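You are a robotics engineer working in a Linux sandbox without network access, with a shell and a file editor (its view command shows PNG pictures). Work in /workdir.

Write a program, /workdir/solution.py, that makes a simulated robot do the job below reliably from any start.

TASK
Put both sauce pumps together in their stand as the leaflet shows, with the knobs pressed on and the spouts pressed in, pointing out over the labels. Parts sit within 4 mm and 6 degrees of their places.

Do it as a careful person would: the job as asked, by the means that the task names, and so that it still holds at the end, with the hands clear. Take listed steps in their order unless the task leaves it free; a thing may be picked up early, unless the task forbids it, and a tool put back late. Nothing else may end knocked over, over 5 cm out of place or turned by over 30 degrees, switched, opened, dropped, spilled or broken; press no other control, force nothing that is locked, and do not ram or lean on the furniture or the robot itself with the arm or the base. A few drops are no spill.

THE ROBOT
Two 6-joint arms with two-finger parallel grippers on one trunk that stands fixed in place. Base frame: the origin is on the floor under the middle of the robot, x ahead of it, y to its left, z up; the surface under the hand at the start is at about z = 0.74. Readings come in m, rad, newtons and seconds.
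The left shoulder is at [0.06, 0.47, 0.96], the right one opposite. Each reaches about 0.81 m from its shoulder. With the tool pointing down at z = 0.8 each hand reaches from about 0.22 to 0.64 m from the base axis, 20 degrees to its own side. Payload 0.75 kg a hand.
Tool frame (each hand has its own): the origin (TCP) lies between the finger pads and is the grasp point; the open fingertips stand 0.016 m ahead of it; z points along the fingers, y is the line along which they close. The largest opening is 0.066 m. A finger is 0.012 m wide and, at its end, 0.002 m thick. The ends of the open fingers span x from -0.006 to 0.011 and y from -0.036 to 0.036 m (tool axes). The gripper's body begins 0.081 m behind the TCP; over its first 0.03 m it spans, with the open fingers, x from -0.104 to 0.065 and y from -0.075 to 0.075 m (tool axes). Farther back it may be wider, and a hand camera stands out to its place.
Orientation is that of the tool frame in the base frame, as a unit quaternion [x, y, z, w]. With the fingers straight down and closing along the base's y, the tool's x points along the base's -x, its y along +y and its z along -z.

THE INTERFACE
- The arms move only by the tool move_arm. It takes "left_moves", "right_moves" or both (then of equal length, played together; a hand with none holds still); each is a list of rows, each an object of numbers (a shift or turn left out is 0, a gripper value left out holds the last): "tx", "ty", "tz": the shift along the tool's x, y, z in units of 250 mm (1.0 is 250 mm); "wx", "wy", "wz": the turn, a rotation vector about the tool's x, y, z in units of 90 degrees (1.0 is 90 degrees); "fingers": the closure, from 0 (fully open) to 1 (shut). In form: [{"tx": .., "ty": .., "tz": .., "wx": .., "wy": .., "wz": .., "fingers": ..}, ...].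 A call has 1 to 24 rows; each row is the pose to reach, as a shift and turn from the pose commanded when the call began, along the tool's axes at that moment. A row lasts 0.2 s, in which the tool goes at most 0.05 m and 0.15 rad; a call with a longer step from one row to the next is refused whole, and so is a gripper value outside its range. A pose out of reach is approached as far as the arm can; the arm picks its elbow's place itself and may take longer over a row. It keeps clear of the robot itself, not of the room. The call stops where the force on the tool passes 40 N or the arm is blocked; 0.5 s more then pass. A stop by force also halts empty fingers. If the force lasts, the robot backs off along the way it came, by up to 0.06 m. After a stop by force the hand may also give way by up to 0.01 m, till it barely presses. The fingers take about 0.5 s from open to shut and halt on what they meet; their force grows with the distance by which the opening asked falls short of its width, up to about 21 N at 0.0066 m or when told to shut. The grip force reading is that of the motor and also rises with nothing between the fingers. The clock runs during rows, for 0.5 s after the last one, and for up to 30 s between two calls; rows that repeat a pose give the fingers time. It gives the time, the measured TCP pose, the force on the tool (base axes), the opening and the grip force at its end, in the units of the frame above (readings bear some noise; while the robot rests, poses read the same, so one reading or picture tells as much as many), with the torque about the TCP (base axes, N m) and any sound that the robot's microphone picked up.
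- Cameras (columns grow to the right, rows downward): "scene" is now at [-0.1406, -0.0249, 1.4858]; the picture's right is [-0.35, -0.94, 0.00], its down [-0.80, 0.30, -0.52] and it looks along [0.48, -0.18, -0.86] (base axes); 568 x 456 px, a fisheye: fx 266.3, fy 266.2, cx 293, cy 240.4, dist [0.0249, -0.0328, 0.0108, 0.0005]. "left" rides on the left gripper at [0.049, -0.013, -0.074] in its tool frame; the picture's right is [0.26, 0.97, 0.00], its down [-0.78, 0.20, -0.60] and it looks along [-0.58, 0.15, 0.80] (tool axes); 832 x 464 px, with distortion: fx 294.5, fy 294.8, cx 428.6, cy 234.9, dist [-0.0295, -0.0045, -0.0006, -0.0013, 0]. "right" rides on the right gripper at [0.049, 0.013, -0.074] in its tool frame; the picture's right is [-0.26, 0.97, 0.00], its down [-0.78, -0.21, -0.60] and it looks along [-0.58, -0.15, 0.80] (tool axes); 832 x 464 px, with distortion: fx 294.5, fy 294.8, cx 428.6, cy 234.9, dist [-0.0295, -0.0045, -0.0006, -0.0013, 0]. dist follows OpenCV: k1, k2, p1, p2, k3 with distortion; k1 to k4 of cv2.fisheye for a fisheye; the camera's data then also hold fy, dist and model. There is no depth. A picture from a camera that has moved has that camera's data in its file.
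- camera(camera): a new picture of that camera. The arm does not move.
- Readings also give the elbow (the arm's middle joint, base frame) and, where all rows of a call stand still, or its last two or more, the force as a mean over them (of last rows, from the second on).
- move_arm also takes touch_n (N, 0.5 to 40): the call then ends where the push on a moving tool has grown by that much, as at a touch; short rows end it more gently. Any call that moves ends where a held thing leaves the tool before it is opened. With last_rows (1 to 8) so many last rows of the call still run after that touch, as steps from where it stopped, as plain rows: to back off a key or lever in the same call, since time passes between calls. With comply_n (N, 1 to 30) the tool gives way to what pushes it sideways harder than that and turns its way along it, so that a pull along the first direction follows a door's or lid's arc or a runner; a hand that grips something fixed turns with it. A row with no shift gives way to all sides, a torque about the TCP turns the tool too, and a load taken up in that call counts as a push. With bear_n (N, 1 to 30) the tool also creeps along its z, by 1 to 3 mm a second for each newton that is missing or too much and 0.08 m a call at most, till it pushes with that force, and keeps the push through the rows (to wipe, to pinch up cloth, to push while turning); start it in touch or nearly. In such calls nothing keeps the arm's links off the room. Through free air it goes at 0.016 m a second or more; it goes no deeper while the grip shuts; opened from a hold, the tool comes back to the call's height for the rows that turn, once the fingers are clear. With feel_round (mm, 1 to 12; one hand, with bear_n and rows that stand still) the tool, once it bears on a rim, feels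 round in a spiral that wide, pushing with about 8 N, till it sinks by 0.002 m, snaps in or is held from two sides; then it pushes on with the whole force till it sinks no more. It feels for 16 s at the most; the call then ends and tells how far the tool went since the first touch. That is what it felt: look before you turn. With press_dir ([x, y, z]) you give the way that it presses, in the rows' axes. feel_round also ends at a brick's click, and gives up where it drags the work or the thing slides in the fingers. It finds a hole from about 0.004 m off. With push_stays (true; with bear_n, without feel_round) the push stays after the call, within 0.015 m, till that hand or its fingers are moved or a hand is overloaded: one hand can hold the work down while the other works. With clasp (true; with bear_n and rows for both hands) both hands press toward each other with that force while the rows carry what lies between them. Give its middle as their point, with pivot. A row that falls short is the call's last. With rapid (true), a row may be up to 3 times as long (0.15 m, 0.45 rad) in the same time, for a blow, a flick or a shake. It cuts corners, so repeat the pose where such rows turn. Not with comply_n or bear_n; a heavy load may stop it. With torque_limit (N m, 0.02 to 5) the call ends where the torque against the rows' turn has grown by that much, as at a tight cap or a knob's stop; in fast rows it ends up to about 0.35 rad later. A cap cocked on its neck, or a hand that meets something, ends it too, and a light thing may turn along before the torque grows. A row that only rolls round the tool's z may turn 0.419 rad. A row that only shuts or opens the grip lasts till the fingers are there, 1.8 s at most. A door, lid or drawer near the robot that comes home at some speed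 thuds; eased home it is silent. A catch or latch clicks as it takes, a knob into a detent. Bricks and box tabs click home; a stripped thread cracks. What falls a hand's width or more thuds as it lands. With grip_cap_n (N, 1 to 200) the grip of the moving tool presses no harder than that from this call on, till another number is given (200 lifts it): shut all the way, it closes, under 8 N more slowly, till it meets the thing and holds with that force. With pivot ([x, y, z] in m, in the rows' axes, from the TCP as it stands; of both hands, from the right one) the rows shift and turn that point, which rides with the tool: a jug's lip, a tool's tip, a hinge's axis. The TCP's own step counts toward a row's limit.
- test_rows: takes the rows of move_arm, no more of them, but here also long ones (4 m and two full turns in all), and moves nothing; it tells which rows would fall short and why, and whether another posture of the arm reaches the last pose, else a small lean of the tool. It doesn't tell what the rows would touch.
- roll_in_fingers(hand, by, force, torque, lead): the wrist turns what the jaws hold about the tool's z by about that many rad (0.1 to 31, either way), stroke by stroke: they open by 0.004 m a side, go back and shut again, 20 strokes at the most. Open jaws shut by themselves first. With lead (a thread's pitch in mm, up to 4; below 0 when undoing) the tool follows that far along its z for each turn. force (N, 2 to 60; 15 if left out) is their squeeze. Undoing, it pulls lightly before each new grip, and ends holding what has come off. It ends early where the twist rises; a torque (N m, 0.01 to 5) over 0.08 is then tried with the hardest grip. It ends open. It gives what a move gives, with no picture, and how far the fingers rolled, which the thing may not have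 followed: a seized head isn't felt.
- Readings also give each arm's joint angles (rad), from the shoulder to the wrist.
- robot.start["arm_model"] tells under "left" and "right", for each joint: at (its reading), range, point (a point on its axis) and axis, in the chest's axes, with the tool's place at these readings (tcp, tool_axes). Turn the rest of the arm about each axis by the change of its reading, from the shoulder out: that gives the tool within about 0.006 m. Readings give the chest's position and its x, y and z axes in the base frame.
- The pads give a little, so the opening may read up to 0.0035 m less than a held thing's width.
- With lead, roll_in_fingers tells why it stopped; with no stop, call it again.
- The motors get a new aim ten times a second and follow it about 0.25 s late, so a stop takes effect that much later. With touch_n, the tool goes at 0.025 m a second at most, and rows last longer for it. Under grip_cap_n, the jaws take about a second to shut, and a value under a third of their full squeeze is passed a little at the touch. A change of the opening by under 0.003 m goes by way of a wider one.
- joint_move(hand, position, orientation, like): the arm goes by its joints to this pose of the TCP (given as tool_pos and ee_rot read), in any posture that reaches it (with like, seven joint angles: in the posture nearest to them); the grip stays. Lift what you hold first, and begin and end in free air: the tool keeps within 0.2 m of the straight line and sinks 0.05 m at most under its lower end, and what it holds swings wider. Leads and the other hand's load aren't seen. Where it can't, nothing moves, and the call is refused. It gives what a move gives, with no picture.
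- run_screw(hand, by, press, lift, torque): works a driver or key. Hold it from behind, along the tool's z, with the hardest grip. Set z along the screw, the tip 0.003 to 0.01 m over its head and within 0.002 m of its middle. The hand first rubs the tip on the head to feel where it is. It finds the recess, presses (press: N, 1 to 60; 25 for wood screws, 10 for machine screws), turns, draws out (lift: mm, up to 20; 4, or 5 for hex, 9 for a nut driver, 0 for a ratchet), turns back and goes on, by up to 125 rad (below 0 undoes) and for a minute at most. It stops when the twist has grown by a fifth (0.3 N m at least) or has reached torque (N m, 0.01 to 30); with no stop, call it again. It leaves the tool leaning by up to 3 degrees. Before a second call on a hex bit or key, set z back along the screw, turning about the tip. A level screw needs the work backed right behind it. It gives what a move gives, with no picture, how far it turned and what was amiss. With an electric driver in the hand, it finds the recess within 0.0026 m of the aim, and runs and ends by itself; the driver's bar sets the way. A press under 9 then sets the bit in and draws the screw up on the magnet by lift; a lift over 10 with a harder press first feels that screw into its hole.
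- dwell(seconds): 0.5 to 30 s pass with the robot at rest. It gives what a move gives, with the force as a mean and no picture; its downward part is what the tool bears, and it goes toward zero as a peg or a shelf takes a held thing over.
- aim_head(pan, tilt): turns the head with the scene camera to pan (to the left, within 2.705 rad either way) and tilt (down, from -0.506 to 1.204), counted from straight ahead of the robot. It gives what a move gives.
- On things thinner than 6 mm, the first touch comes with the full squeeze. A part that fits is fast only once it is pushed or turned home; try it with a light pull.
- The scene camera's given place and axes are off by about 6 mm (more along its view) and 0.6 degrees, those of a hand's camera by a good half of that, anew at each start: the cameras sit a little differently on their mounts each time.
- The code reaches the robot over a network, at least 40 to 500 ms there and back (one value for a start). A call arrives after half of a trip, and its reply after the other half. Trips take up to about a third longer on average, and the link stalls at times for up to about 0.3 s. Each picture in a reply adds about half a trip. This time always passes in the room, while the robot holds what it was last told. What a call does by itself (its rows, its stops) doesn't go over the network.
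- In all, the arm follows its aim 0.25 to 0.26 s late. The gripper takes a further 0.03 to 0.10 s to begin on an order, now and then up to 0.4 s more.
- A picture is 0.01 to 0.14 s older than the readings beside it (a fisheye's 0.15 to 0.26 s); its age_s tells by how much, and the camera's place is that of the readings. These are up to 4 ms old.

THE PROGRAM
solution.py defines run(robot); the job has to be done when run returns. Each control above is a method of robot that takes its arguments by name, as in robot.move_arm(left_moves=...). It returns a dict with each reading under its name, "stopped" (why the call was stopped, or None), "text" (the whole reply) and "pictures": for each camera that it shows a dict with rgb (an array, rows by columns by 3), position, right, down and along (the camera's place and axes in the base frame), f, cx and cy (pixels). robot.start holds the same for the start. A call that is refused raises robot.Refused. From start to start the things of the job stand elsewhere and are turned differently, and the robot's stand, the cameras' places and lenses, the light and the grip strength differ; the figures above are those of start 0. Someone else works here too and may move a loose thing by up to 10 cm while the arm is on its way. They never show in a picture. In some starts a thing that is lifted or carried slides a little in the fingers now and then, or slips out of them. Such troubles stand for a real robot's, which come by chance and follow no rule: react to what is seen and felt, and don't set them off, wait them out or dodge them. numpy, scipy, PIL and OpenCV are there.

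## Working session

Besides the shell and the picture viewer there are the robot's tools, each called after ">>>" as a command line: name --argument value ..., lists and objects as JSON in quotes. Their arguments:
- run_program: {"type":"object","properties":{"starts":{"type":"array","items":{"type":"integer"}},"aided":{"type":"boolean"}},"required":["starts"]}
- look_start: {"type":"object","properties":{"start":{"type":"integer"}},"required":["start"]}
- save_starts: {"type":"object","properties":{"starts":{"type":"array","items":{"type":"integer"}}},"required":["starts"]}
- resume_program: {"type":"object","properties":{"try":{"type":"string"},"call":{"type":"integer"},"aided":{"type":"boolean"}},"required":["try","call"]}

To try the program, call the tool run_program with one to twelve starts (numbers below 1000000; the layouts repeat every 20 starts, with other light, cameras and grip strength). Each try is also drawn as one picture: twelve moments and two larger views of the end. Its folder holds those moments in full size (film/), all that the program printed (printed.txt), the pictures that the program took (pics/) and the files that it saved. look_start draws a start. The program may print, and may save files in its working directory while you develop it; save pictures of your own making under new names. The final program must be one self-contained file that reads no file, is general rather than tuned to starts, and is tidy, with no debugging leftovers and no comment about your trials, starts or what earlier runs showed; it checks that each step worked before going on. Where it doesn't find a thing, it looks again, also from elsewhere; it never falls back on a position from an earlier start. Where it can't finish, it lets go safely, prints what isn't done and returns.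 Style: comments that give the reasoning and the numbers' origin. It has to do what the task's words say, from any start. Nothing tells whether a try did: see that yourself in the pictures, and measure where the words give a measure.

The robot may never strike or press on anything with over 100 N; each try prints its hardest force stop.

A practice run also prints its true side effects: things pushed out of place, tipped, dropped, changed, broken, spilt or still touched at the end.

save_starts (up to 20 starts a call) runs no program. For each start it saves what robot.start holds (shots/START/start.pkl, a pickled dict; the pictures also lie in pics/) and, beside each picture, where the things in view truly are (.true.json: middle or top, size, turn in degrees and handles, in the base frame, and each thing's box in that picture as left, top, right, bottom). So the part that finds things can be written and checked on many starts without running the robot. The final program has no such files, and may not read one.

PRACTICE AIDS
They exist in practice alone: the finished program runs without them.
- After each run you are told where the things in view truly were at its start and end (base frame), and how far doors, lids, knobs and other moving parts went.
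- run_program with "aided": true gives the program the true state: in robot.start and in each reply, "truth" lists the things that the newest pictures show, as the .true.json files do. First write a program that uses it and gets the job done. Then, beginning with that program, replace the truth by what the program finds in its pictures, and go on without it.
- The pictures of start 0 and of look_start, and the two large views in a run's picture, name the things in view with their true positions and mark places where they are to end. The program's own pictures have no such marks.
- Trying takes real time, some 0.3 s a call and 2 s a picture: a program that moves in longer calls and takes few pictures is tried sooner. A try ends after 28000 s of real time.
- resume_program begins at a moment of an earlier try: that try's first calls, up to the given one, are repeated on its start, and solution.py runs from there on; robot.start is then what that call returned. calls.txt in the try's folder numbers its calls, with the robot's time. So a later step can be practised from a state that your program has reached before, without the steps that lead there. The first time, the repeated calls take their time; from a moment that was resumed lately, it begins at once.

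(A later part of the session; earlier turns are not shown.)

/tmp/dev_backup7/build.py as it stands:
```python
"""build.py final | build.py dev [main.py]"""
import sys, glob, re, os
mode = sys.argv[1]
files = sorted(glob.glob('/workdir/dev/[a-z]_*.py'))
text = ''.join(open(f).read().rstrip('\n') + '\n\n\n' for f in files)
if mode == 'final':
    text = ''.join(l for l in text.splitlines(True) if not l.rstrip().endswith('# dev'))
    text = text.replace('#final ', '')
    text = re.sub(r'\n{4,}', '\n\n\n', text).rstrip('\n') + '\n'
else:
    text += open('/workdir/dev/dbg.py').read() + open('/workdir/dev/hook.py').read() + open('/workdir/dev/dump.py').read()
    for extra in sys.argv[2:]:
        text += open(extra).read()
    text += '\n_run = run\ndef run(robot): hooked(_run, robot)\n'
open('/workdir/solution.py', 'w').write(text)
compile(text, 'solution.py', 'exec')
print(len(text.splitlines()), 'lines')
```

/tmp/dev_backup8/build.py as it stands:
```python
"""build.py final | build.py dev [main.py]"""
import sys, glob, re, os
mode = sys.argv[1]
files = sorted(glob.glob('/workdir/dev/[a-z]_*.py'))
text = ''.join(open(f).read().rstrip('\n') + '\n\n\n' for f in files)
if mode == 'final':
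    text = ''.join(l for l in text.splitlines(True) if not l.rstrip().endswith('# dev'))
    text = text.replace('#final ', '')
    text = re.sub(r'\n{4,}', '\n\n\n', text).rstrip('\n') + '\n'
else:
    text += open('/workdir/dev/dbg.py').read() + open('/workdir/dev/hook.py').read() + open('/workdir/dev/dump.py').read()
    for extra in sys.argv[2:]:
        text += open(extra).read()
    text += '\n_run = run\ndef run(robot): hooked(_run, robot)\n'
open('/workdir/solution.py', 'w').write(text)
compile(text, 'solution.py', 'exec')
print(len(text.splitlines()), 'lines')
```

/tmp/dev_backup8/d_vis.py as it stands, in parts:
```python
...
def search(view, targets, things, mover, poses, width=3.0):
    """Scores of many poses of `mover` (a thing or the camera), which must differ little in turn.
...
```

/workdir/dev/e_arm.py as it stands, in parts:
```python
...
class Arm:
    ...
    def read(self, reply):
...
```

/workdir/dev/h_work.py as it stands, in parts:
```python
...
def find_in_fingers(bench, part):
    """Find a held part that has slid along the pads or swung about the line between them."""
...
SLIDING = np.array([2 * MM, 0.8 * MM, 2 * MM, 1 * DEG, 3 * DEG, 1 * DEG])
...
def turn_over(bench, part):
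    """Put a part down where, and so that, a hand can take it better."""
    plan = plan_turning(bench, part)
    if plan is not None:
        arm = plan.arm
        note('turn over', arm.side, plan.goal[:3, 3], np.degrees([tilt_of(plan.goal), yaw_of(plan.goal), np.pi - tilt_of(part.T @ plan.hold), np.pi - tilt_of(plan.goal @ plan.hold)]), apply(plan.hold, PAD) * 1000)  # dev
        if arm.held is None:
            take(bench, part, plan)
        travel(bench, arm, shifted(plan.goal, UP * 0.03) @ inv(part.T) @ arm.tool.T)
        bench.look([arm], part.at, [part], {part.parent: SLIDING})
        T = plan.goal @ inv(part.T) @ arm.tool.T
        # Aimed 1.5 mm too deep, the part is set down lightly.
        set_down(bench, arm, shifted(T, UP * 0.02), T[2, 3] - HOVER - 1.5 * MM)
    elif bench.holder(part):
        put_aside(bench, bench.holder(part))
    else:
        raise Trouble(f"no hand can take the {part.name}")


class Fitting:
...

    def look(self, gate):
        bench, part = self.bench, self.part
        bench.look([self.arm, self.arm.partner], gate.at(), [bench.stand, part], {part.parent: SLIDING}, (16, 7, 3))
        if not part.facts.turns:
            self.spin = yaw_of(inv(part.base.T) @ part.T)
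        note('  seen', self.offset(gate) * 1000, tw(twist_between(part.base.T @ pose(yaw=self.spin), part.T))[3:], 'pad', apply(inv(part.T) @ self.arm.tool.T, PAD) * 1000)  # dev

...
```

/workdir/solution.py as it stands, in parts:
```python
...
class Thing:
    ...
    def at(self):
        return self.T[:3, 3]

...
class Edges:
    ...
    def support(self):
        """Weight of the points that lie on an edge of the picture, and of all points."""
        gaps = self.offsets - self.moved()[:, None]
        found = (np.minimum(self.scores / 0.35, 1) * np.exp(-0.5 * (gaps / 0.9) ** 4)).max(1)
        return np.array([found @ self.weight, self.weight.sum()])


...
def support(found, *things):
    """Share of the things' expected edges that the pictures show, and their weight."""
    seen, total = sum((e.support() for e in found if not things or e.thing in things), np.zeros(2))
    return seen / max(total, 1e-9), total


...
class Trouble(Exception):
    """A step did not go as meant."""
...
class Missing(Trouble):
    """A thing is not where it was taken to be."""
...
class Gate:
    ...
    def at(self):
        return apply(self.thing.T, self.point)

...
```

```bash
cd /workdir && cat > /tmp/sup.py <<'E'
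import re,glob,collections,numpy as np
d=collections.defaultdict(list)
for f in sorted(glob.glob('/workdir/runs/03[01]_*/notes.txt')+glob.glob('/workdir/runs/02[0-9]_*/notes.txt')):
    L=open(f).read().split('\n')
    for i,l in enumerate(L):
        if '   seen [' in l and 'needed stand' in L[i-1]:
            m=re.search(r'\] (\w+) of the (\w+) pump \[\s*([\d.]+)\s+([\d.]+)',L[i-1])
            if m: d[m[1]].append((float(m[3]),float(m[4]),f.split('/')[-2],l.split()[0]))
for k,v in d.items():
    s=np.array([x[0] for x in v])
    print(k,len(s),np.percentile(s,[0,1,2,5,10,25,50,90]).round(2), 'w',np.percentile([x[1] for x in v],[1,10,50]).round())
    lo=sorted(v)[:14]
    print('   ',[(a,int(b),c[:3]+c[9:],e) for a,b,c,e in lo])
E
python /tmp/sup.py; grep -n "def hunt" -A32 dev/f_bench.py
```

```text
jar 297 [0.26 0.29 0.3  0.66 0.68 0.7  0.72 0.75] w [335. 370. 432.]
    [(0.26, 394, '031148', '[49'), (0.26, 406, '031148', '[46'), (0.29, 390, '031148', '[56'), (0.29, 405, '031148', '[66'), (0.29, 415, '031148', '[86'), (0.3, 396, '031148', '[60'), (0.3, 400, '031148', '[80'), (0.31, 391, '031148', '[76'), (0.31, 399, '031148', '[70'), (0.54, 338, '031149', '[64'), (0.64, 328, '02129', '[59'), (0.65, 384, '02447', '[86'), (0.65, 461, '02447', '[75'), (0.66, 368, '031140', '[56')]
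barrel 450 [0.62 0.66 0.68 0.7  0.72 0.76 0.8  0.84] w [ 93. 107. 260.]
    [(0.62, 129, '031140', '[147'), (0.64, 190, '031140', '[138'), (0.65, 163, '02445', '[144'), (0.66, 133, '031148', '[201'), (0.66, 157, '031158', '[317'), (0.67, 156, '031141', '[122'), (0.67, 157, '02447', '[146'), (0.67, 159, '030136', '[149'), (0.68, 145, '031143', '[132'), (0.68, 147, '030135', '[121'), (0.69, 154, '031145', '[122'), (0.69, 159, '030136', '[197'), (0.69, 167, '031142', '[121'), (0.69, 176, '02445', '[184')]
ball 252 [0.46 0.51 0.55 0.6  0.64 0.71 0.78 0.88] w [26. 30. 35.]
    [(0.46, 31, '02445', '[243'), (0.48, 27, '031143', '[201'), (0.48, 29, '031140', '[256'), (0.53, 36, '031142', '[215'), (0.55, 33, '030147', '[265'), (0.55, 34, '02446', '[221'), (0.57, 34, '030134', '[243'), (0.57, 38, '031141', '[220'), (0.58, 38, '031146', '[235'), (0.59, 35, '02017', '[210'), (0.59, 40, '02020', '[211'), (0.6, 29, '030135', '[243'), (0.6, 29, '030136', '[268'), (0.6, 39, '02133', '[252')]
spring 243 [0.58 0.59 0.61 0.64 0.65 0.68 0.71 0.78] w [43. 48. 76.]
    [(0.58, 93, '030139', '[314'), (0.59, 59, '030137', '[318'), (0.59, 105, '031141', '[266'), (0.6, 69, '02015', '[263'), (0.61, 56, '02010', '[263'), (0.61, 85, '02010', '[255'), (0.61, 98, '031153', '[262'), (0.61, 104, '02128', '[257'), (0.62, 77, '02020', '[263'), (0.62, 87, '031150', '[321'), (0.62, 90, '02128', '[232'), (0.63, 76, '02134', '[265'), (0.64, 57, '02134', '[274'), (0.64, 71, '031145', '[263')]
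piston 231 [0.49 0.52 0.53 0.54 0.57 0.66 0.69 0.74] w [ 83.  93. 176.]
    [(0.49, 101, '02015', '[295'), (0.5, 91, '02445', '[322'), (0.52, 92, '02126', '[312'), (0.52, 104, '02010', '[291'), (0.53, 82, '031146', '[344'), (0.53, 94, '02242', '[340'), (0.53, 96, '02236', '[306'), (0.53, 97, '030147', '[345'), (0.53, 106, '031140', '[333'), (0.54, 83, '02750', '[343'), (0.54, 83, '02020', '[298'), (0.54, 85, '02123', '[304'), (0.54, 107, '02132', '[334'), (0.54, 112, '02132', '[304')]
lid 377 [0.34 0.65 0.68 0.7  0.71 0.75 0.77 0.82] w [255. 276. 320.]
    [(0.34, 389, '031142', '[339'), (0.35, 348, '02127', '[351'), (0.4, 349, '031142', '[342'), (0.61, 364, '030137', '[411'), (0.66, 328, '031146', '[393'), (0.66, 353, '030135', '[388'), (0.66, 362, '031141', '[358'), (0.67, 354, '031143', '[381'), (0.68, 296, '031140', '[454'), (0.68, 313, '02126', '[398'), (0.68, 330, '030144', '[417'), (0.68, 344, '031158', '[524'), (0.69, 274, '031141', '[396'), (0.69, 288, '031142', '[379')]
spout 140 [0.62 0.64 0.65 0.68 0.71 0.76 0.79 0.87] w [ 87.  91. 104.]
    [(0.62, 145, '031142', '[437'), (0.64, 139, '031142', '[440'), (0.65, 109, '030135', '[492'), (0.65, 138, '031143', '[552'), (0.67, 91, '030137', '[520'), (0.67, 148, '02750', '[442'), (0.68, 91, '031140', '[526'), (0.68, 93, '031140', '[529'), (0.68, 106, '031143', '[617'), (0.69, 96, '030136', '[541'), (0.7, 117, '031143', '[620'), (0.7, 117, '02126', '[481'), (0.7, 136, '031143', '[555'), (0.71, 105, '02017', '[451')]
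knob 128 [0.77 0.79 0.79 0.8  0.82 0.84 0.86 0.89] w [135. 139. 147.]
    [(0.77, 134, '030135', '[569'), (0.79, 137, '02126', '[538'), (0.79, 145, '030139', '[665'), (0.79, 149, '02126', '[535'), (0.8, 139, '030137', '[600'), (0.8, 140, '02126', '[509'), (0.8, 141, '031143', '[727'), (0.8, 149, '02123', '[529'), (0.81, 140, '030136', '[571'), (0.81, 141, '02132', '[534'), (0.81, 142, '031143', '[755'), (0.81, 145, '031143', '[724'), (0.81, 153, '02015', '[476'), (0.82, 134, '02750', '[581')]
102:    def hunt(self, views, thing, trials, shifts, doubt, width=3.0, least=0.4):
103-        """Try a thing at each of some poses with each of some shifts.
104-
105-        The best is kept if the pictures show at least a share of its edges."""
106-        last, ranked, fits = thing.T, [], []
107-        others = [t for t in self.things() if not t.rides_on(thing)]
108-        targets = [thing] + [t for t in self.fixtures() if t.rides_on(thing) and t is not thing]
109-        floors = list(self.trays.values())
110-        for T in trials:
111-            thing.T, poses = T, all_shifted(T, shifts)
112-            scores = sum(search(view, targets, targets + floors, thing, poses, width) for view in views)
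113-            ranked.append((scores.max(), poses[scores.argmax()]))
114-        for _, T in sorted(ranked, key=lambda pair: -pair[0])[:8 + len(ranked) // 25]:
115-            thing.T = T
116-            share, weight = support(fit(views, targets, targets + others, {thing: doubt}, (round(3 * width), 5, 3)))
117-            # A few edges may match by chance, and up to a third of many.
118-            fits.append(((share - 0.33) * weight, share * weight / (weight + 10), thing.T))
119-        _, share, T = max(fits, key=lambda result: result[0])
120-        note('hunt', thing.name, len(trials), 'trials', np.array([f[1] for f in fits]), round(share, 2), apply(T, thing.mesh.middle) * 1000, np.degrees([tilt_of(T), yaw_of(T)]))  # dev
121-        thing.T = T  # dev
122-        show('hunt', views, find_edges(views, targets, targets + others, 3))  # dev
123-        thing.T = T if share > least else last
124-        return share > least
125-
126-    def find_stand(self, view):
127-        """Try the stand all over the table between the trays; its labels mark its front."""
128-        middle = (self.trays["left"].at + self.trays["right"].at) / 2
129-        trials = [pose((*middle[:2], TABLE), yaw=yaw) for yaw in np.arange(-60, 61, 6) * DEG]
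130-        return self.hunt([view], self.stand, trials, grid((0.24, 0.006), (0.2, 0.006), (0, 1)),
131-                         spread(6, 0.01, 0.01, 5), width=2.0)
132-
133-    def calibrate(self, arm, view):
134-        """Find how the camera sits on its mount from the open fingertips in its picture."""
```

```bash
cd /workdir && cp -r dev /tmp/dev_backup9 && python - <<'E'
p='dev/h_work.py'
s=open(p).read()
old="""        bench.look([self.arm, self.arm.partner], gate.at(), [bench.stand, part], {part.parent: SLIDING}, (16, 7, 3))
        if not part.facts.turns:
"""
new="""        found = bench.look([arm, arm.partner], gate.at(), [bench.stand, part], {part.parent: SLIDING}, (16, 7, 3))
        # A held part shows 0.46 to 0.9 of its edges, unless it has slid farther than the fit reaches.
        if support(found, part)[0] < 0.43 and not find_in_fingers(bench, part):
            raise Missing(part)
        if not part.facts.turns:
"""
assert old in s
s=s.replace(old,new).replace("""    def look(self, gate):
        bench, part = self.bench, self.part
""","""    def look(self, gate):
        bench, arm, part = self.bench, self.arm, self.part
""")
old="""    else:
        raise Trouble(f"no hand can take the {part.name}")
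"""
new="""    else:
        part.lost = True  # it may lie otherwise than it seemed to
        raise Trouble(f"no hand can take the {part.name}")
"""
assert old in s
s=s.replace(old,new)
open(p,'w').write(s)
E
export OMP_NUM_THREADS=1
python dev/build.py final && python /tmp/lint.py; awk 'length>120' solution.py | wc -l; wc -l solution.py; python -c "import ast;ast.parse(open('solution.py').read())"; cp solution.py /tmp/solution_final_v5.py; grep -n "dev\b\|note(\|open(\|truth" solution.py | head
```

```text
2112 lines
unused globals ['run']
shadows spread z
shadows lathe x
shadows lathe z
shadows slab z
shadows block z
shadows coil_mesh z
shadows __init__ x
shadows __init__ z
shadows part z
shadows pixels x
shadows __init__ x
shadows holds x
shadows plan_pull x
0
2112 solution.py
```

>>> run_program --starts '[160,161,162,163,164,165,166,167,168,169]'

```text
start 160: the program ran to its end; ended at 838 s after 580 calls; force stops 0; side effects: none; picture: runs/032_start160/film.png
truly, at the start (base frame, m): pump stand middle [0.525, -0.061, 0.765], turned -106.0 degrees; red jar middle [0.66, 0.3, 0.791], turned -90.0 degrees; pump barrel middle [0.685, 0.225, 0.788], turned -90.0 degrees; valve ball middle [0.465, 0.15, 0.762], turned -90.0 degrees; pump spring middle [0.54, 0.15, 0.762], turned -90.0 degrees; red piston middle [0.675, -0.25, 0.784], turned -90.0 degrees; pump lid middle [0.515, 0.3, 0.756], turned -90.0 degrees; yellow jar middle [0.66, -0.4, 0.791], turned -90.0 degrees; pump barrel middle [0.685, -0.325, 0.788], turned -90.0 degrees; valve ball middle [0.465, -0.25, 0.762], turned -90.0 degrees; pump spring middle [0.54, -0.25, 0.762], turned -90.0 degrees; yellow piston middle [0.675, 0.15, 0.784], turned -90.0 degrees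; pump lid middle [0.515, -0.4, 0.756], turned -90.0 degrees; pump spout middle [0.579, 0.218, 0.77], turned -90.0 degrees; red knob middle [0.475, -0.318, 0.756], turned -90.0 degrees; pump spout middle [0.579, -0.318, 0.77], turned -90.0 degrees
truly, at the end (base frame, m): pump stand middle [0.511, -0.06, 0.765], turned -91.0 degrees; red jar middle [0.511, -0.011, 0.795], turned -91.0 degrees; red piston middle [0.51, -0.011, 0.85], turned -58.0 degrees; pump lid middle [0.511, -0.011, 0.848], turned -91.0 degrees; yellow jar middle [0.509, -0.109, 0.795], turned -91.0 degrees; yellow piston middle [0.508, -0.108, 0.85], turned -124.0 degrees; pump lid middle [0.508, -0.108, 0.848], turned -91.0 degrees; pump spout middle [0.458, -0.01, 0.873], turned -91.0 degrees; red knob middle [0.51, -0.011, 0.894], turned 4.0 degrees; pump spout middle [0.456, -0.107, 0.873], turned -91.0 degrees; yellow knob middle [0.508, -0.108, 0.894], turned -64.0 degrees; sauce pump set parts tray middle [0.575, -0.33, 0.762], turned -90.0 degrees; sauce pump set parts tray middle [0.576, 0.231, 0.762], turned -90.0 degrees
Both pumps are together.

start 161: the program ran to its end; ended at 989 s after 560 calls; force stops 0; side effects: none; picture: runs/032_start161/film.png
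truly, at the start (base frame, m): pump stand middle [0.546, -0.052, 0.765], turned -85.0 degrees; red jar middle [0.645, 0.307, 0.791], turned -87.0 degrees; pump barrel middle [0.674, 0.234, 0.788], turned -87.0 degrees; valve ball middle [0.459, 0.146, 0.762], turned -87.0 degrees; pump spring middle [0.534, 0.151, 0.762], turned -87.0 degrees; red piston middle [0.661, -0.256, 0.784], turned -89.0 degrees; pump lid middle [0.5, 0.299, 0.756], turned -87.0 degrees; yellow jar middle [0.65, -0.407, 0.791], turned -89.0 degrees; pump barrel middle [0.673, -0.331, 0.788], turned -89.0 degrees; valve ball middle [0.451, -0.261, 0.762], turned -89.0 degrees; pump spring middle [0.526, -0.259, 0.762], turned -89.0 degrees; yellow piston middle [0.669, 0.159, 0.784], turned -87.0 degrees; pump lid middle [0.505, -0.41, 0.756], turned -89.0 degrees; pump spout middle [0.569, 0.221, 0.77], turned -87.0 degrees; red knob middle [0.463, -0.329, 0.756], turned -89.0 degrees; pump spout middle [0.567, -0.326, 0.77], turned -89.0 degrees
truly, at the end (base frame, m): pump stand middle [0.539, -0.052, 0.765], turned -89.0 degrees; red jar middle [0.537, -0.003, 0.795], turned -89.0 degrees; red piston middle [0.536, -0.004, 0.85], turned -52.0 degrees; pump lid middle [0.537, -0.004, 0.848], turned -89.0 degrees; yellow jar middle [0.539, -0.101, 0.795], turned -89.0 degrees; yellow piston middle [0.538, -0.101, 0.85], turned -123.0 degrees; pump lid middle [0.539, -0.1, 0.848], turned -89.0 degrees; pump spout middle [0.485, -0.005, 0.873], turned -89.0 degrees; red knob middle [0.536, -0.004, 0.894], turned -100.0 degrees; pump spout middle [0.487, -0.101, 0.873], turned -89.0 degrees; yellow knob middle [0.538, -0.101, 0.894], turned -165.0 degrees; sauce pump set parts tray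 middle [0.563, -0.339, 0.762], turned -89.0 degrees; sauce pump set parts tray middle [0.564, 0.232, 0.762], turned -87.0 degrees
Both pumps are together.

start 162: the program ran to its end; ended at 857 s after 568 calls; force stops 0; side effects: none; picture: runs/032_start162/film.png
truly, at the start (base frame, m): pump stand middle [0.557, -0.049, 0.765], turned -79.0 degrees; red jar middle [0.66, 0.3, 0.791], turned -90.0 degrees; pump barrel middle [0.685, 0.225, 0.788], turned -90.0 degrees; valve ball middle [0.465, 0.15, 0.762], turned -90.0 degrees; pump spring middle [0.54, 0.15, 0.762], turned -90.0 degrees; red piston middle [0.618, -0.238, 0.784], turned -84.0 degrees; pump lid middle [0.515, 0.3, 0.756], turned -90.0 degrees; yellow jar middle [0.618, -0.389, 0.791], turned -84.0 degrees; pump barrel middle [0.635, -0.312, 0.788], turned -84.0 degrees; valve ball middle [0.409, -0.26, 0.762], turned -84.0 degrees; pump spring middle [0.483, -0.252, 0.762], turned -84.0 degrees; yellow piston middle [0.675, 0.15, 0.784], turned -90.0 degrees; pump lid middle [0.474, -0.404, 0.756], turned -84.0 degrees; pump spout middle [0.579, 0.218, 0.77], turned -90.0 degrees; red knob middle [0.426, -0.327, 0.756], turned -84.0 degrees; pump spout middle [0.529, -0.316, 0.77], turned -84.0 degrees
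truly, at the end (base frame, m): pump stand middle [0.545, -0.049, 0.765], turned -90.0 degrees; red jar middle [0.544, 0.0, 0.795], turned -90.0 degrees; red piston middle [0.543, 0.0, 0.85], turned -42.0 degrees; pump lid middle [0.543, 0.0, 0.848], turned -90.0 degrees; yellow jar middle [0.544, -0.098, 0.795], turned -90.0 degrees; yellow piston middle [0.543, -0.097, 0.85], turned -123.0 degrees; pump lid middle [0.544, -0.097, 0.848], turned -90.0 degrees; pump spout middle [0.491, -0.001, 0.873], turned -89.0 degrees; red knob middle [0.543, 0.0, 0.894], turned -101.0 degrees; pump spout middle [0.491, -0.097, 0.873], turned -90.0 degrees; yellow knob middle [0.543, -0.097, 0.894], turned 177.0 degrees; sauce pump set parts tray middle [0.527, -0.329, 0.762], turned -84.0 degrees; sauce pump set parts tray middle [0.575, 0.23, 0.762], turned -90.0 degrees
Both pumps are together.

start 163: the program ran to its end; ended at 785 s after 560 calls; force stops 0; side effects: none; picture: runs/032_start163/film.png
truly, at the start (base frame, m): pump stand middle [0.529, -0.056, 0.765], turned -75.0 degrees; red jar middle [0.653, 0.285, 0.791], turned -90.0 degrees; pump barrel middle [0.677, 0.209, 0.788], turned -90.0 degrees; valve ball middle [0.457, 0.136, 0.762], turned -90.0 degrees; pump spring middle [0.532, 0.136, 0.762], turned -90.0 degrees; red piston middle [0.655, -0.245, 0.784], turned -87.0 degrees; pump lid middle [0.508, 0.286, 0.756], turned -90.0 degrees; yellow jar middle [0.649, -0.396, 0.791], turned -87.0 degrees; pump barrel middle [0.67, -0.319, 0.788], turned -87.0 degrees; valve ball middle [0.446, -0.257, 0.762], turned -87.0 degrees; pump spring middle [0.52, -0.253, 0.762], turned -87.0 degrees; yellow piston middle [0.667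, 0.134, 0.784], turned -90.0 degrees; pump lid middle [0.504, -0.404, 0.756], turned -87.0 degrees; pump spout middle [0.571, 0.203, 0.77], turned -90.0 degrees; red knob middle [0.46, -0.325, 0.756], turned -87.0 degrees; pump spout middle [0.563, -0.319, 0.77], turned -87.0 degrees
truly, at the end (base frame, m): pump stand middle [0.516, -0.058, 0.765], turned -88.0 degrees; red jar middle [0.514, -0.009, 0.795], turned -88.0 degrees; red piston middle [0.513, -0.009, 0.85], turned -40.0 degrees; pump lid middle [0.513, -0.01, 0.848], turned -88.0 degrees; yellow jar middle [0.517, -0.107, 0.795], turned -88.0 degrees; yellow piston middle [0.516, -0.107, 0.85], turned -122.0 degrees; pump lid middle [0.516, -0.106, 0.848], turned -88.0 degrees; pump spout middle [0.461, -0.011, 0.873], turned -89.0 degrees; red knob middle [0.513, -0.009, 0.894], turned -39.0 degrees; pump spout middle [0.464, -0.107, 0.874], turned -88.0 degrees; yellow knob middle [0.516, -0.107, 0.894], turned -62.0 degrees; sauce pump set parts tray middle [0.56, -0.331, 0.762], turned -87.0 degrees; sauce pump set parts tray middle [0.569, 0.215, 0.762], turned -90.0 degrees
Both pumps are together.

start 164: the program ran to its end; ended at 841 s after 581 calls; force stops 0; side effects: none; picture: runs/032_start164/film.png
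truly, at the start (base frame, m): pump stand middle [0.571, -0.053, 0.765], turned -119.0 degrees; red jar middle [0.66, 0.3, 0.791], turned -90.0 degrees; pump barrel middle [0.685, 0.225, 0.788], turned -90.0 degrees; valve ball middle [0.465, 0.15, 0.762], turned -90.0 degrees; pump spring middle [0.54, 0.15, 0.762], turned -90.0 degrees; red piston middle [0.629, -0.264, 0.784], turned -92.0 degrees; pump lid middle [0.515, 0.3, 0.756], turned -90.0 degrees; yellow jar middle [0.608, -0.413, 0.791], turned -92.0 degrees; pump barrel middle [0.636, -0.339, 0.788], turned -92.0 degrees; valve ball middle [0.419, -0.256, 0.762], turned -92.0 degrees; pump spring middle [0.494, -0.259, 0.762], turned -92.0 degrees; yellow piston middle [0.675, 0.15, 0.784], turned -90.0 degrees; pump lid middle [0.464, -0.408, 0.756], turned -92.0 degrees; pump spout middle [0.579, 0.218, 0.77], turned -90.0 degrees; red knob middle [0.426, -0.325, 0.756], turned -92.0 degrees; pump spout middle [0.53, -0.328, 0.77], turned -92.0 degrees
truly, at the end (base frame, m): pump stand middle [0.562, -0.05, 0.765], turned -102.0 degrees; red jar middle [0.57, -0.002, 0.795], turned -102.0 degrees; red piston middle [0.57, -0.002, 0.85], turned -52.0 degrees; pump lid middle [0.57, -0.003, 0.848], turned -102.0 degrees; yellow jar middle [0.551, -0.098, 0.795], turned -102.0 degrees; yellow piston middle [0.55, -0.098, 0.85], turned -134.0 degrees; pump lid middle [0.55, -0.098, 0.848], turned -102.0 degrees; pump spout middle [0.518, 0.008, 0.873], turned -102.0 degrees; red knob middle [0.57, -0.002, 0.894], turned -8.0 degrees; pump spout middle [0.499, -0.087, 0.873], turned -102.0 degrees; yellow knob middle [0.55, -0.098, 0.894], turned -180.0 degrees; sauce pump set parts tray middle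 [0.526, -0.34, 0.762], turned -92.0 degrees; sauce pump set parts tray middle [0.575, 0.23, 0.762], turned -90.0 degrees
Both pumps are together.

start 165: the program ran to its end; ended at 829 s after 567 calls; force stops 0; side effects: none; picture: runs/032_start165/film.png
truly, at the start (base frame, m): pump stand middle [0.592, -0.041, 0.765], turned -78.0 degrees; red jar middle [0.66, 0.3, 0.791], turned -90.0 degrees; pump barrel middle [0.685, 0.225, 0.788], turned -90.0 degrees; valve ball middle [0.465, 0.15, 0.762], turned -90.0 degrees; pump spring middle [0.54, 0.15, 0.762], turned -90.0 degrees; red piston middle [0.641, -0.247, 0.784], turned -95.0 degrees; pump lid middle [0.515, 0.3, 0.756], turned -90.0 degrees; yellow jar middle [0.614, -0.396, 0.791], turned -95.0 degrees; pump barrel middle [0.645, -0.323, 0.788], turned -95.0 degrees; valve ball middle [0.432, -0.23, 0.762], turned -95.0 degrees; pump spring middle [0.506, -0.236, 0.762], turned -95.0 degrees; yellow piston middle [0.675, 0.15, 0.784], turned -90.0 degrees; pump lid middle [0.469, -0.384, 0.756], turned -95.0 degrees; pump spout middle [0.579, 0.218, 0.77], turned -90.0 degrees; red knob middle [0.436, -0.299, 0.756], turned -95.0 degrees; pump spout middle [0.539, -0.307, 0.77], turned -95.0 degrees
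truly, at the end (base frame, m): pump stand middle [0.584, -0.041, 0.765], turned -90.0 degrees; red jar middle [0.583, 0.008, 0.795], turned -90.0 degrees; red piston middle [0.582, 0.008, 0.85], turned -56.0 degrees; pump lid middle [0.582, 0.007, 0.848], turned -90.0 degrees; yellow jar middle [0.584, -0.09, 0.795], turned -90.0 degrees; yellow piston middle [0.583, -0.09, 0.85], turned -123.0 degrees; pump lid middle [0.583, -0.089, 0.848], turned -90.0 degrees; pump spout middle [0.53, 0.007, 0.873], turned -89.0 degrees; red knob middle [0.582, 0.008, 0.894], turned -100.0 degrees; pump spout middle [0.531, -0.09, 0.873], turned -89.0 degrees; yellow knob middle [0.583, -0.09, 0.894], turned -168.0 degrees; sauce pump set parts tray middle [0.535, -0.319, 0.762], turned -95.0 degrees; sauce pump set parts tray middle [0.575, 0.23, 0.762], turned -90.0 degrees
Both pumps are together.

start 166: the program ran to its end; ended at 831 s after 567 calls; force stops 0; side effects: none; picture: runs/032_start166/film.png
truly, at the start (base frame, m): pump stand middle [0.572, -0.059, 0.765], turned -98.0 degrees; red jar middle [0.654, 0.308, 0.791], turned -91.0 degrees; pump barrel middle [0.678, 0.233, 0.788], turned -91.0 degrees; valve ball middle [0.457, 0.161, 0.762], turned -91.0 degrees; pump spring middle [0.532, 0.16, 0.762], turned -91.0 degrees; red piston middle [0.665, -0.251, 0.784], turned -88.0 degrees; pump lid middle [0.509, 0.31, 0.756], turned -91.0 degrees; yellow jar middle [0.655, -0.401, 0.791], turned -88.0 degrees; pump barrel middle [0.677, -0.326, 0.788], turned -88.0 degrees; valve ball middle [0.455, -0.258, 0.762], turned -88.0 degrees; pump spring middle [0.53, -0.256, 0.762], turned -88.0 degrees; yellow piston middle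 [0.667, 0.158, 0.784], turned -91.0 degrees; pump lid middle [0.51, -0.406, 0.756], turned -88.0 degrees; pump spout middle [0.572, 0.227, 0.77], turned -91.0 degrees; red knob middle [0.467, -0.326, 0.756], turned -88.0 degrees; pump spout middle [0.571, -0.322, 0.77], turned -88.0 degrees
truly, at the end (base frame, m): pump stand middle [0.563, -0.059, 0.765], turned -90.0 degrees; red jar middle [0.562, -0.01, 0.795], turned -90.0 degrees; red piston middle [0.561, -0.01, 0.85], turned -39.0 degrees; pump lid middle [0.561, -0.01, 0.848], turned -90.0 degrees; yellow jar middle [0.562, -0.108, 0.795], turned -90.0 degrees; yellow piston middle [0.561, -0.107, 0.85], turned -123.0 degrees; pump lid middle [0.561, -0.107, 0.848], turned -90.0 degrees; pump spout middle [0.509, -0.01, 0.873], turned -90.0 degrees; red knob middle [0.561, -0.01, 0.894], turned -86.0 degrees; pump spout middle [0.509, -0.106, 0.873], turned -91.0 degrees; yellow knob middle [0.561, -0.107, 0.894], turned 176.0 degrees; sauce pump set parts tray middle [0.567, -0.335, 0.762], turned -88.0 degrees; sauce pump set parts tray middle [0.568, 0.24, 0.762], turned -91.0 degrees
Both pumps are together.

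start 167: the program ran to its end; ended at 980 s after 684 calls; force stops 0; side effects: none; picture: runs/032_start167/film.png
truly, at the start (base frame, m): pump stand middle [0.6, -0.038, 0.765], turned -91.0 degrees; red jar middle [0.657, 0.316, 0.791], turned -91.0 degrees; pump barrel middle [0.681, 0.24, 0.788], turned -91.0 degrees; valve ball middle [0.459, 0.169, 0.762], turned -91.0 degrees; pump spring middle [0.534, 0.168, 0.762], turned -91.0 degrees; red piston middle [0.661, -0.245, 0.784], turned -91.0 degrees; pump lid middle [0.512, 0.318, 0.756], turned -91.0 degrees; yellow jar middle [0.643, -0.395, 0.791], turned -91.0 degrees; pump barrel middle [0.67, -0.32, 0.788], turned -91.0 degrees; valve ball middle [0.451, -0.242, 0.762], turned -91.0 degrees; pump spring middle [0.526, -0.243, 0.762], turned -91.0 degrees; yellow piston middle [0.669, 0.165, 0.784], turned -91.0 degrees; pump lid middle [0.498, -0.393, 0.756], turned -91.0 degrees; pump spout middle [0.574, 0.235, 0.77], turned -91.0 degrees; red knob middle [0.46, -0.31, 0.756], turned -91.0 degrees; pump spout middle [0.563, -0.312, 0.77], turned -91.0 degrees
truly, at the end (base frame, m): pump stand middle [0.588, -0.038, 0.765], turned -90.0 degrees; red jar middle [0.587, 0.011, 0.795], turned -90.0 degrees; red piston middle [0.585, 0.01, 0.85], turned -41.0 degrees; pump lid middle [0.586, 0.01, 0.848], turned -90.0 degrees; yellow jar middle [0.586, -0.087, 0.795], turned -90.0 degrees; yellow piston middle [0.585, -0.087, 0.85], turned -125.0 degrees; pump lid middle [0.586, -0.087, 0.848], turned -90.0 degrees; pump spout middle [0.534, 0.01, 0.873], turned -89.0 degrees; red knob middle [0.585, 0.01, 0.894], turned -101.0 degrees; pump spout middle [0.534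, -0.088, 0.873], turned -88.0 degrees; yellow knob middle [0.585, -0.087, 0.894], turned -80.0 degrees; sauce pump set parts tray middle [0.559, -0.324, 0.762], turned -91.0 degrees; sauce pump set parts tray middle [0.571, 0.247, 0.762], turned -91.0 degrees
Both pumps are together.

start 168: the program ran to its end; ended at 832 s after 553 calls; force stops 0; side effects: none; picture: runs/032_start168/film.png
truly, at the start (base frame, m): pump stand middle [0.506, -0.03, 0.765], turned -93.0 degrees; red jar middle [0.66, 0.3, 0.791], turned -90.0 degrees; pump barrel middle [0.685, 0.225, 0.788], turned -90.0 degrees; valve ball middle [0.465, 0.15, 0.762], turned -90.0 degrees; pump spring middle [0.54, 0.15, 0.762], turned -90.0 degrees; red piston middle [0.64, -0.241, 0.784], turned -92.0 degrees; pump lid middle [0.515, 0.3, 0.756], turned -90.0 degrees; yellow jar middle [0.62, -0.391, 0.791], turned -92.0 degrees; pump barrel middle [0.647, -0.317, 0.788], turned -92.0 degrees; valve ball middle [0.43, -0.235, 0.762], turned -92.0 degrees; pump spring middle [0.505, -0.237, 0.762], turned -92.0 degrees; yellow piston middle [0.675, 0.15, 0.784], turned -90.0 degrees; pump lid middle [0.475, -0.386, 0.756], turned -92.0 degrees; pump spout middle [0.579, 0.218, 0.77], turned -90.0 degrees; red knob middle [0.438, -0.303, 0.756], turned -92.0 degrees; pump spout middle [0.541, -0.306, 0.77], turned -92.0 degrees
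truly, at the end (base frame, m): pump stand middle [0.5, -0.03, 0.765], turned -89.0 degrees; red jar middle [0.498, 0.019, 0.795], turned -89.0 degrees; red piston middle [0.497, 0.019, 0.85], turned -57.0 degrees; pump lid middle [0.498, 0.019, 0.848], turned -89.0 degrees; yellow jar middle [0.5, -0.079, 0.795], turned -89.0 degrees; yellow piston middle [0.499, -0.078, 0.85], turned -122.0 degrees; pump lid middle [0.499, -0.078, 0.848], turned -89.0 degrees; pump spout middle [0.445, 0.018, 0.873], turned -89.0 degrees; red knob middle [0.497, 0.019, 0.894], turned -103.0 degrees; pump spout middle [0.446, -0.079, 0.873], turned -89.0 degrees; yellow knob middle [0.499, -0.078, 0.894], turned -166.0 degrees; sauce pump set parts tray middle [0.537, -0.318, 0.762], turned -92.0 degrees; sauce pump set parts tray middle [0.574, 0.231, 0.762], turned -90.0 degrees
Both pumps are together.

start 169: the program ran to its end; ended at 810 s after 571 calls; force stops 0; side effects: none; picture: runs/032_start169/film.png
truly, at the start (base frame, m): pump stand middle [0.572, -0.045, 0.765], turned -77.0 degrees; red jar middle [0.66, 0.3, 0.791], turned -90.0 degrees; pump barrel middle [0.685, 0.225, 0.788], turned -90.0 degrees; valve ball middle [0.465, 0.15, 0.762], turned -90.0 degrees; pump spring middle [0.54, 0.15, 0.762], turned -90.0 degrees; red piston middle [0.652, -0.262, 0.784], turned -87.0 degrees; pump lid middle [0.515, 0.3, 0.756], turned -90.0 degrees; yellow jar middle [0.646, -0.412, 0.791], turned -87.0 degrees; pump barrel middle [0.666, -0.336, 0.788], turned -87.0 degrees; valve ball middle [0.443, -0.273, 0.762], turned -87.0 degrees; pump spring middle [0.517, -0.269, 0.762], turned -87.0 degrees; yellow piston middle [0.675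, 0.15, 0.784], turned -90.0 degrees; pump lid middle [0.501, -0.42, 0.756], turned -87.0 degrees; pump spout middle [0.579, 0.218, 0.77], turned -90.0 degrees; red knob middle [0.456, -0.341, 0.756], turned -87.0 degrees; pump spout middle [0.56, -0.335, 0.77], turned -87.0 degrees
truly, at the end (base frame, m): pump stand middle [0.557, -0.044, 0.765], turned -90.0 degrees; red jar middle [0.556, 0.005, 0.795], turned -90.0 degrees; red piston middle [0.555, 0.004, 0.85], turned -42.0 degrees; pump lid middle [0.555, 0.004, 0.848], turned -90.0 degrees; yellow jar middle [0.556, -0.093, 0.795], turned -90.0 degrees; yellow piston middle [0.555, -0.093, 0.85], turned -124.0 degrees; pump lid middle [0.555, -0.093, 0.848], turned -90.0 degrees; pump spout middle [0.503, 0.004, 0.873], turned -90.0 degrees; red knob middle [0.555, 0.004, 0.894], turned 19.0 degrees; pump spout middle [0.503, -0.093, 0.873], turned -89.0 degrees; yellow knob middle [0.555, -0.093, 0.894], turned -64.0 degrees; sauce pump set parts tray middle [0.557, -0.347, 0.762], turned -87.0 degrees; sauce pump set parts tray middle [0.575, 0.23, 0.762], turned -90.0 degrees
Both pumps are together.
```

```bash
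cd /workdir && ls runs/032_start167 && head -5 runs/032_start167/calls.txt | cut -c1-300; for d in runs/032_*; do echo "== $d: $(wc -l < $d/calls.txt)"; grep -niE "thud|left the|leaves|slip|crack|refus|block|stopped" $d/calls.txt | cut -c1-220 | head -12; done
```

```text
calls.txt
film
film.png
pics
printed.txt
solution.py
1 2.4 s joint_move
2 3.9 s joint_move
3 5.1 s aim_head
4 5.1 s camera
5 9.8 s move_arm
== runs/032_start160: 580
== runs/032_start161: 560
== runs/032_start162: 568
== runs/032_start163: 560
== runs/032_start164: 581
== runs/032_start165: 567
== runs/032_start166: 567
== runs/032_start167: 684
== runs/032_start168: 553
== runs/032_start169: 571
```

View /workdir/runs/032_start167/film.png

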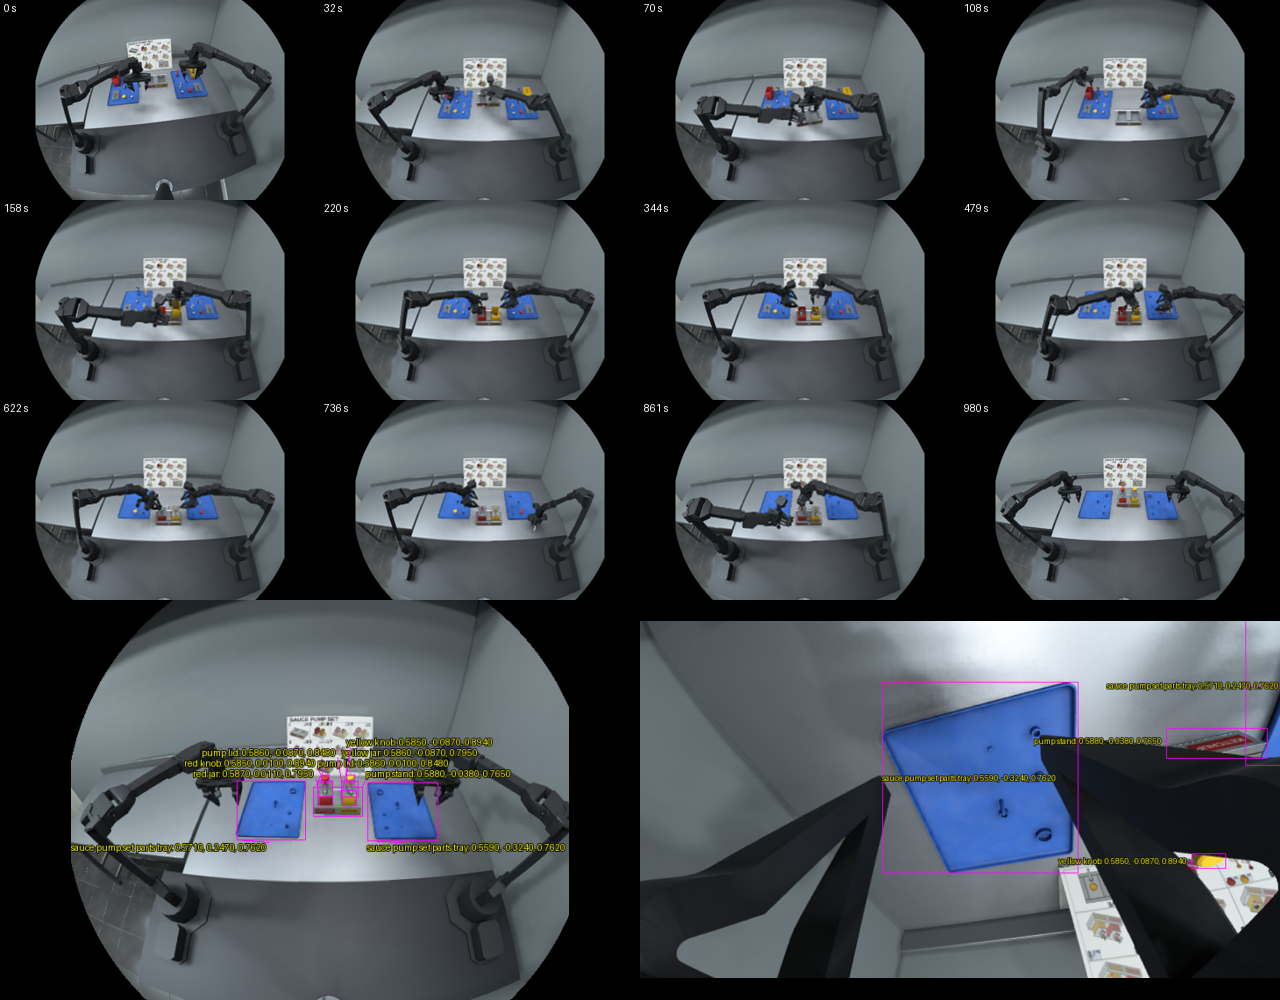

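```bash
cd /workdir && ls runs/032_start167/pics | grep png | wc -l; ls runs/032_start167/pics | grep png | tr '\n' ' ' | cut -c1-1500; echo; for s in 160 161 162 163 164 165 166 167 168 169; do echo -n "$s pics $(ls runs/032_start$s/pics | grep -c png) camera-calls $(grep -c camera runs/032_start$s/calls.txt) gaps>9s: "; awk '{t=$2; if (t-p>9) printf "%s(%.0f %s) ", $1, t-p, $4; p=t}' runs/032_start$s/calls.txt; echo; done; cat dev/mont.py | head -30
```

```text
215
000_left.png 000_right.png 000_scene.png 005_scene.png 007_left.png 010_left.png 014_right.png 016_right.png 021_right.png 023_right.png 046_right.png 047_left.png 052_right.png 054_right.png 076_right.png 077_left.png 081_left.png 083_left.png 089_left.png 090_right.png 093_left.png 094_right.png 103_left.png 104_right.png 110_left.png 111_right.png 115_right.png 117_right.png 123_right.png 124_left.png 126_right.png 127_left.png 136_right.png 137_left.png 144_right.png 145_left.png 149_left.png 151_left.png 157_left.png 158_right.png 160_left.png 161_right.png 170_left.png 171_right.png 175_left.png 176_right.png 183_left.png 184_right.png 189_left.png 190_right.png 194_right.png 196_right.png 201_right.png 202_left.png 205_right.png 206_left.png 211_right.png 212_left.png 216_right.png 217_left.png 226_right.png 227_left.png 234_right.png 235_left.png 238_left.png 240_left.png 246_left.png 247_right.png 249_left.png 250_right.png 254_left.png 255_right.png 261_left.png 265_right.png 267_right.png 273_right.png 274_left.png 276_right.png 277_left.png 280_right.png 281_left.png 287_right.png 290_left.png 292_left.png 297_left.png 298_right.png 301_left.png 302_right.png 308_left.png 309_right.png 314_left.png 319_right.png 321_right.png 327_right.png 328_left.png 330_right.png 331_left.png 338_right.png 339_left.png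 344_right.png 347_right.png 349_right.png 355_right.png 356_left.png 358_right.png 359_left.png 367_right.png 368_left.png 375_right.png 376_left.png 379_left.pn

160 pics 188 camera-calls 185 gaps>9s: 
161 pics 188 camera-calls 185 gaps>9s: 
162 pics 186 camera-calls 183 gaps>9s: 
163 pics 184 camera-calls 181 gaps>9s: 
164 pics 188 camera-calls 185 gaps>9s: 
165 pics 188 camera-calls 185 gaps>9s: 
166 pics 184 camera-calls 181 gaps>9s: 
167 pics 215 camera-calls 212 gaps>9s: 486(11 move_arm) 575(13 move_arm) 
168 pics 184 camera-calls 181 gaps>9s: 
169 pics 184 camera-calls 181 gaps>9s: 
import sys, cv2, numpy as np
# usage: mont.py out cols rot scale files...
out, cols, rot, sc = sys.argv[1], int(sys.argv[2]), int(sys.argv[3]), float(sys.argv[4])
ims=[]
for f in sys.argv[5:]:
    im=cv2.imread(f)
    if rot: im=im[::-1,::-1]
    im=cv2.resize(im,None,fx=sc,fy=sc,interpolation=cv2.INTER_CUBIC if sc>1 else cv2.INTER_AREA)
    cv2.putText(im,f.split('/')[-1],(5,18),0,0.6,(0,255,0),1)
    ims.append(im)
h=max(i.shape[0] for i in ims); w=max(i.shape[1] for i in ims)
ims=[cv2.copyMakeBorder(i,0,h-i.shape[0],0,w-i.shape[1],0) for i in ims]
while len(ims)%cols: ims.append(np.zeros_like(ims[0]))
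cv2.imwrite(out,np.vstack([np.hstack(ims[i:i+cols]) for i in range(0,len(ims),cols)]))
```

```bash
cd /workdir && ls runs/032_start167/pics | grep png | awk -F_ '$1>=470 && $1<=600' | tr '\n' ' '; F=$(ls runs/032_start167/pics/*_right.png | awk -F/ '{split($4,a,"_"); if (a[1]>=505 && a[1]<=590) print}' | head -20); python dev/mont.py m1.png 4 0 0.48 $F
```

```text
471_right.png 472_left.png 474_right.png 475_left.png 482_right.png 483_left.png 490_right.png 491_left.png 494_left.png 496_left.png 501_left.png 502_right.png 505_left.png 506_right.png 510_left.png 511_right.png 513_left.png 514_right.png 530_left.png 531_right.png 537_right.png 539_right.png 548_right.png 549_left.png 552_right.png 554_right.png 560_right.png 561_left.png 562_left.png 563_right.png 566_left.png 567_right.png 569_right.png 588_right.png 590_right.png 592_right.png 595_right.png 597_right.png 
```

View /workdir/m1.png

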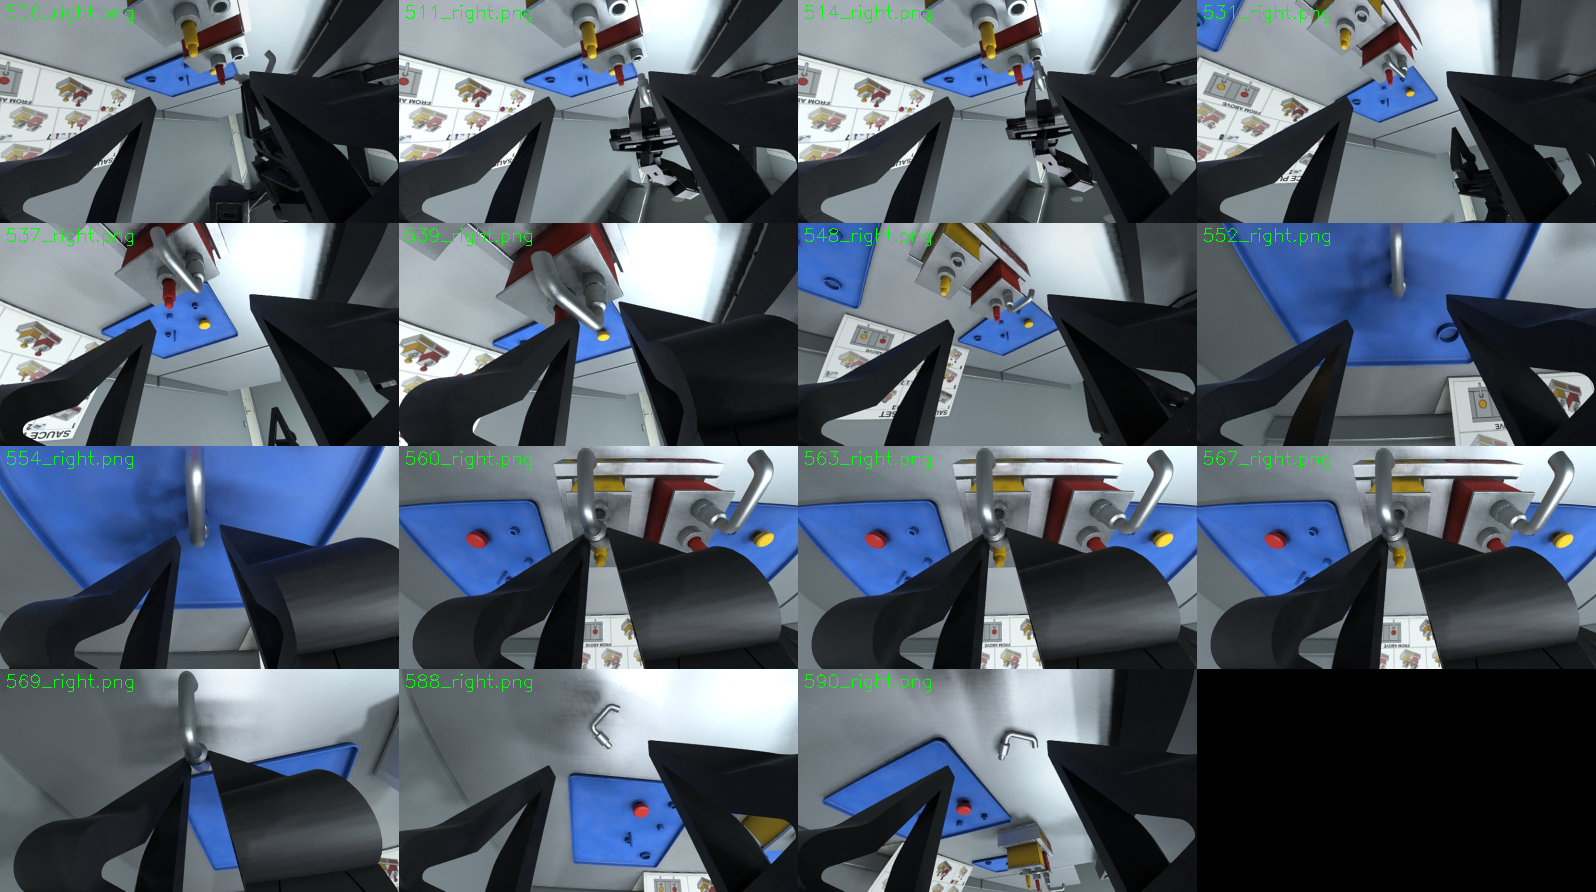

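```bash
cd /workdir && ls runs/032_start166/pics | grep png | awk -F_ '$1>=420 && $1<=500' | tr '\n' ' '; P=runs/032_start167/pics; python dev/mont.py m1.png 3 0 0.64 $P/496_left.png $P/501_left.png $P/502_right.png $P/505_left.png $P/510_left.png $P/513_left.png $P/530_left.png $P/549_left.png $P/554_right.png $P/560_right.png $P/561_left.png $P/566_left.png; sed -n 494,570p runs/032_start167/calls.txt | tr '\n' ';'
```

```text
421_left.png 422_right.png 426_right.png 428_right.png 433_right.png 434_left.png 436_right.png 437_left.png 444_right.png 445_left.png 447_right.png 448_left.png 456_right.png 457_left.png 463_right.png 464_left.png 467_left.png 469_left.png 475_left.png 476_right.png 478_left.png 479_right.png 492_left.png 493_right.png 496_right.png 499_right.png 494 676.2 s move_arm;495 678.0 s move_arm;496 681.9 s move_arm;497 682.9 s move_arm;498 686.6 s move_arm;499 686.6 s camera;500 686.8 s camera;501 690.7 s move_arm;502 695.0 s move_arm;503 695.0 s camera;504 696.9 s move_arm;505 697.0 s camera;506 698.5 s move_arm;507 699.5 s move_arm;508 701.3 s move_arm;509 706.1 s move_arm;510 706.2 s camera;511 706.3 s camera;512 707.4 s camera;513 707.5 s camera;514 711.7 s move_arm;515 712.9 s move_arm;516 713.1 s camera;517 713.2 s camera;518 719.2 s move_arm;519 719.3 s camera;520 720.6 s move_arm;521 721.7 s move_arm;522 722.9 s move_arm;523 724.1 s move_arm;524 725.3 s move_arm;525 726.6 s move_arm;526 727.8 s move_arm;527 728.9 s move_arm;528 730.1 s move_arm;529 731.3 s move_arm;530 732.5 s move_arm;531 733.6 s move_arm;532 734.8 s move_arm;533 735.8 s move_arm;534 737.6 s move_arm;535 740.0 s move_arm;536 741.5 s move_arm;537 741.6 s camera;538 745.0 s move_arm;539 745.1 s camera;540 747.5 s move_arm;541 747.5 s camera;542 756.1 s move_arm;543 760.1 s move_arm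;544 760.2 s camera;545 762.1 s move_arm;546 762.2 s camera;547 763.6 s move_arm;548 764.6 s move_arm;549 766.6 s move_arm;550 766.7 s camera;551 772.2 s move_arm;552 774.0 s move_arm;553 774.1 s camera;554 774.2 s camera;555 776.5 s move_arm;556 776.6 s camera;557 776.7 s camera;558 778.6 s move_arm;559 779.8 s move_arm;560 781.0 s move_arm;561 782.1 s move_arm;562 783.3 s move_arm;563 784.5 s move_arm;564 785.7 s move_arm;565 786.8 s move_arm;566 787.8 s move_arm;567 789.6 s move_arm;568 793.7 s move_arm;569 795.2 s move_arm;570 797.5 s move_arm;
```

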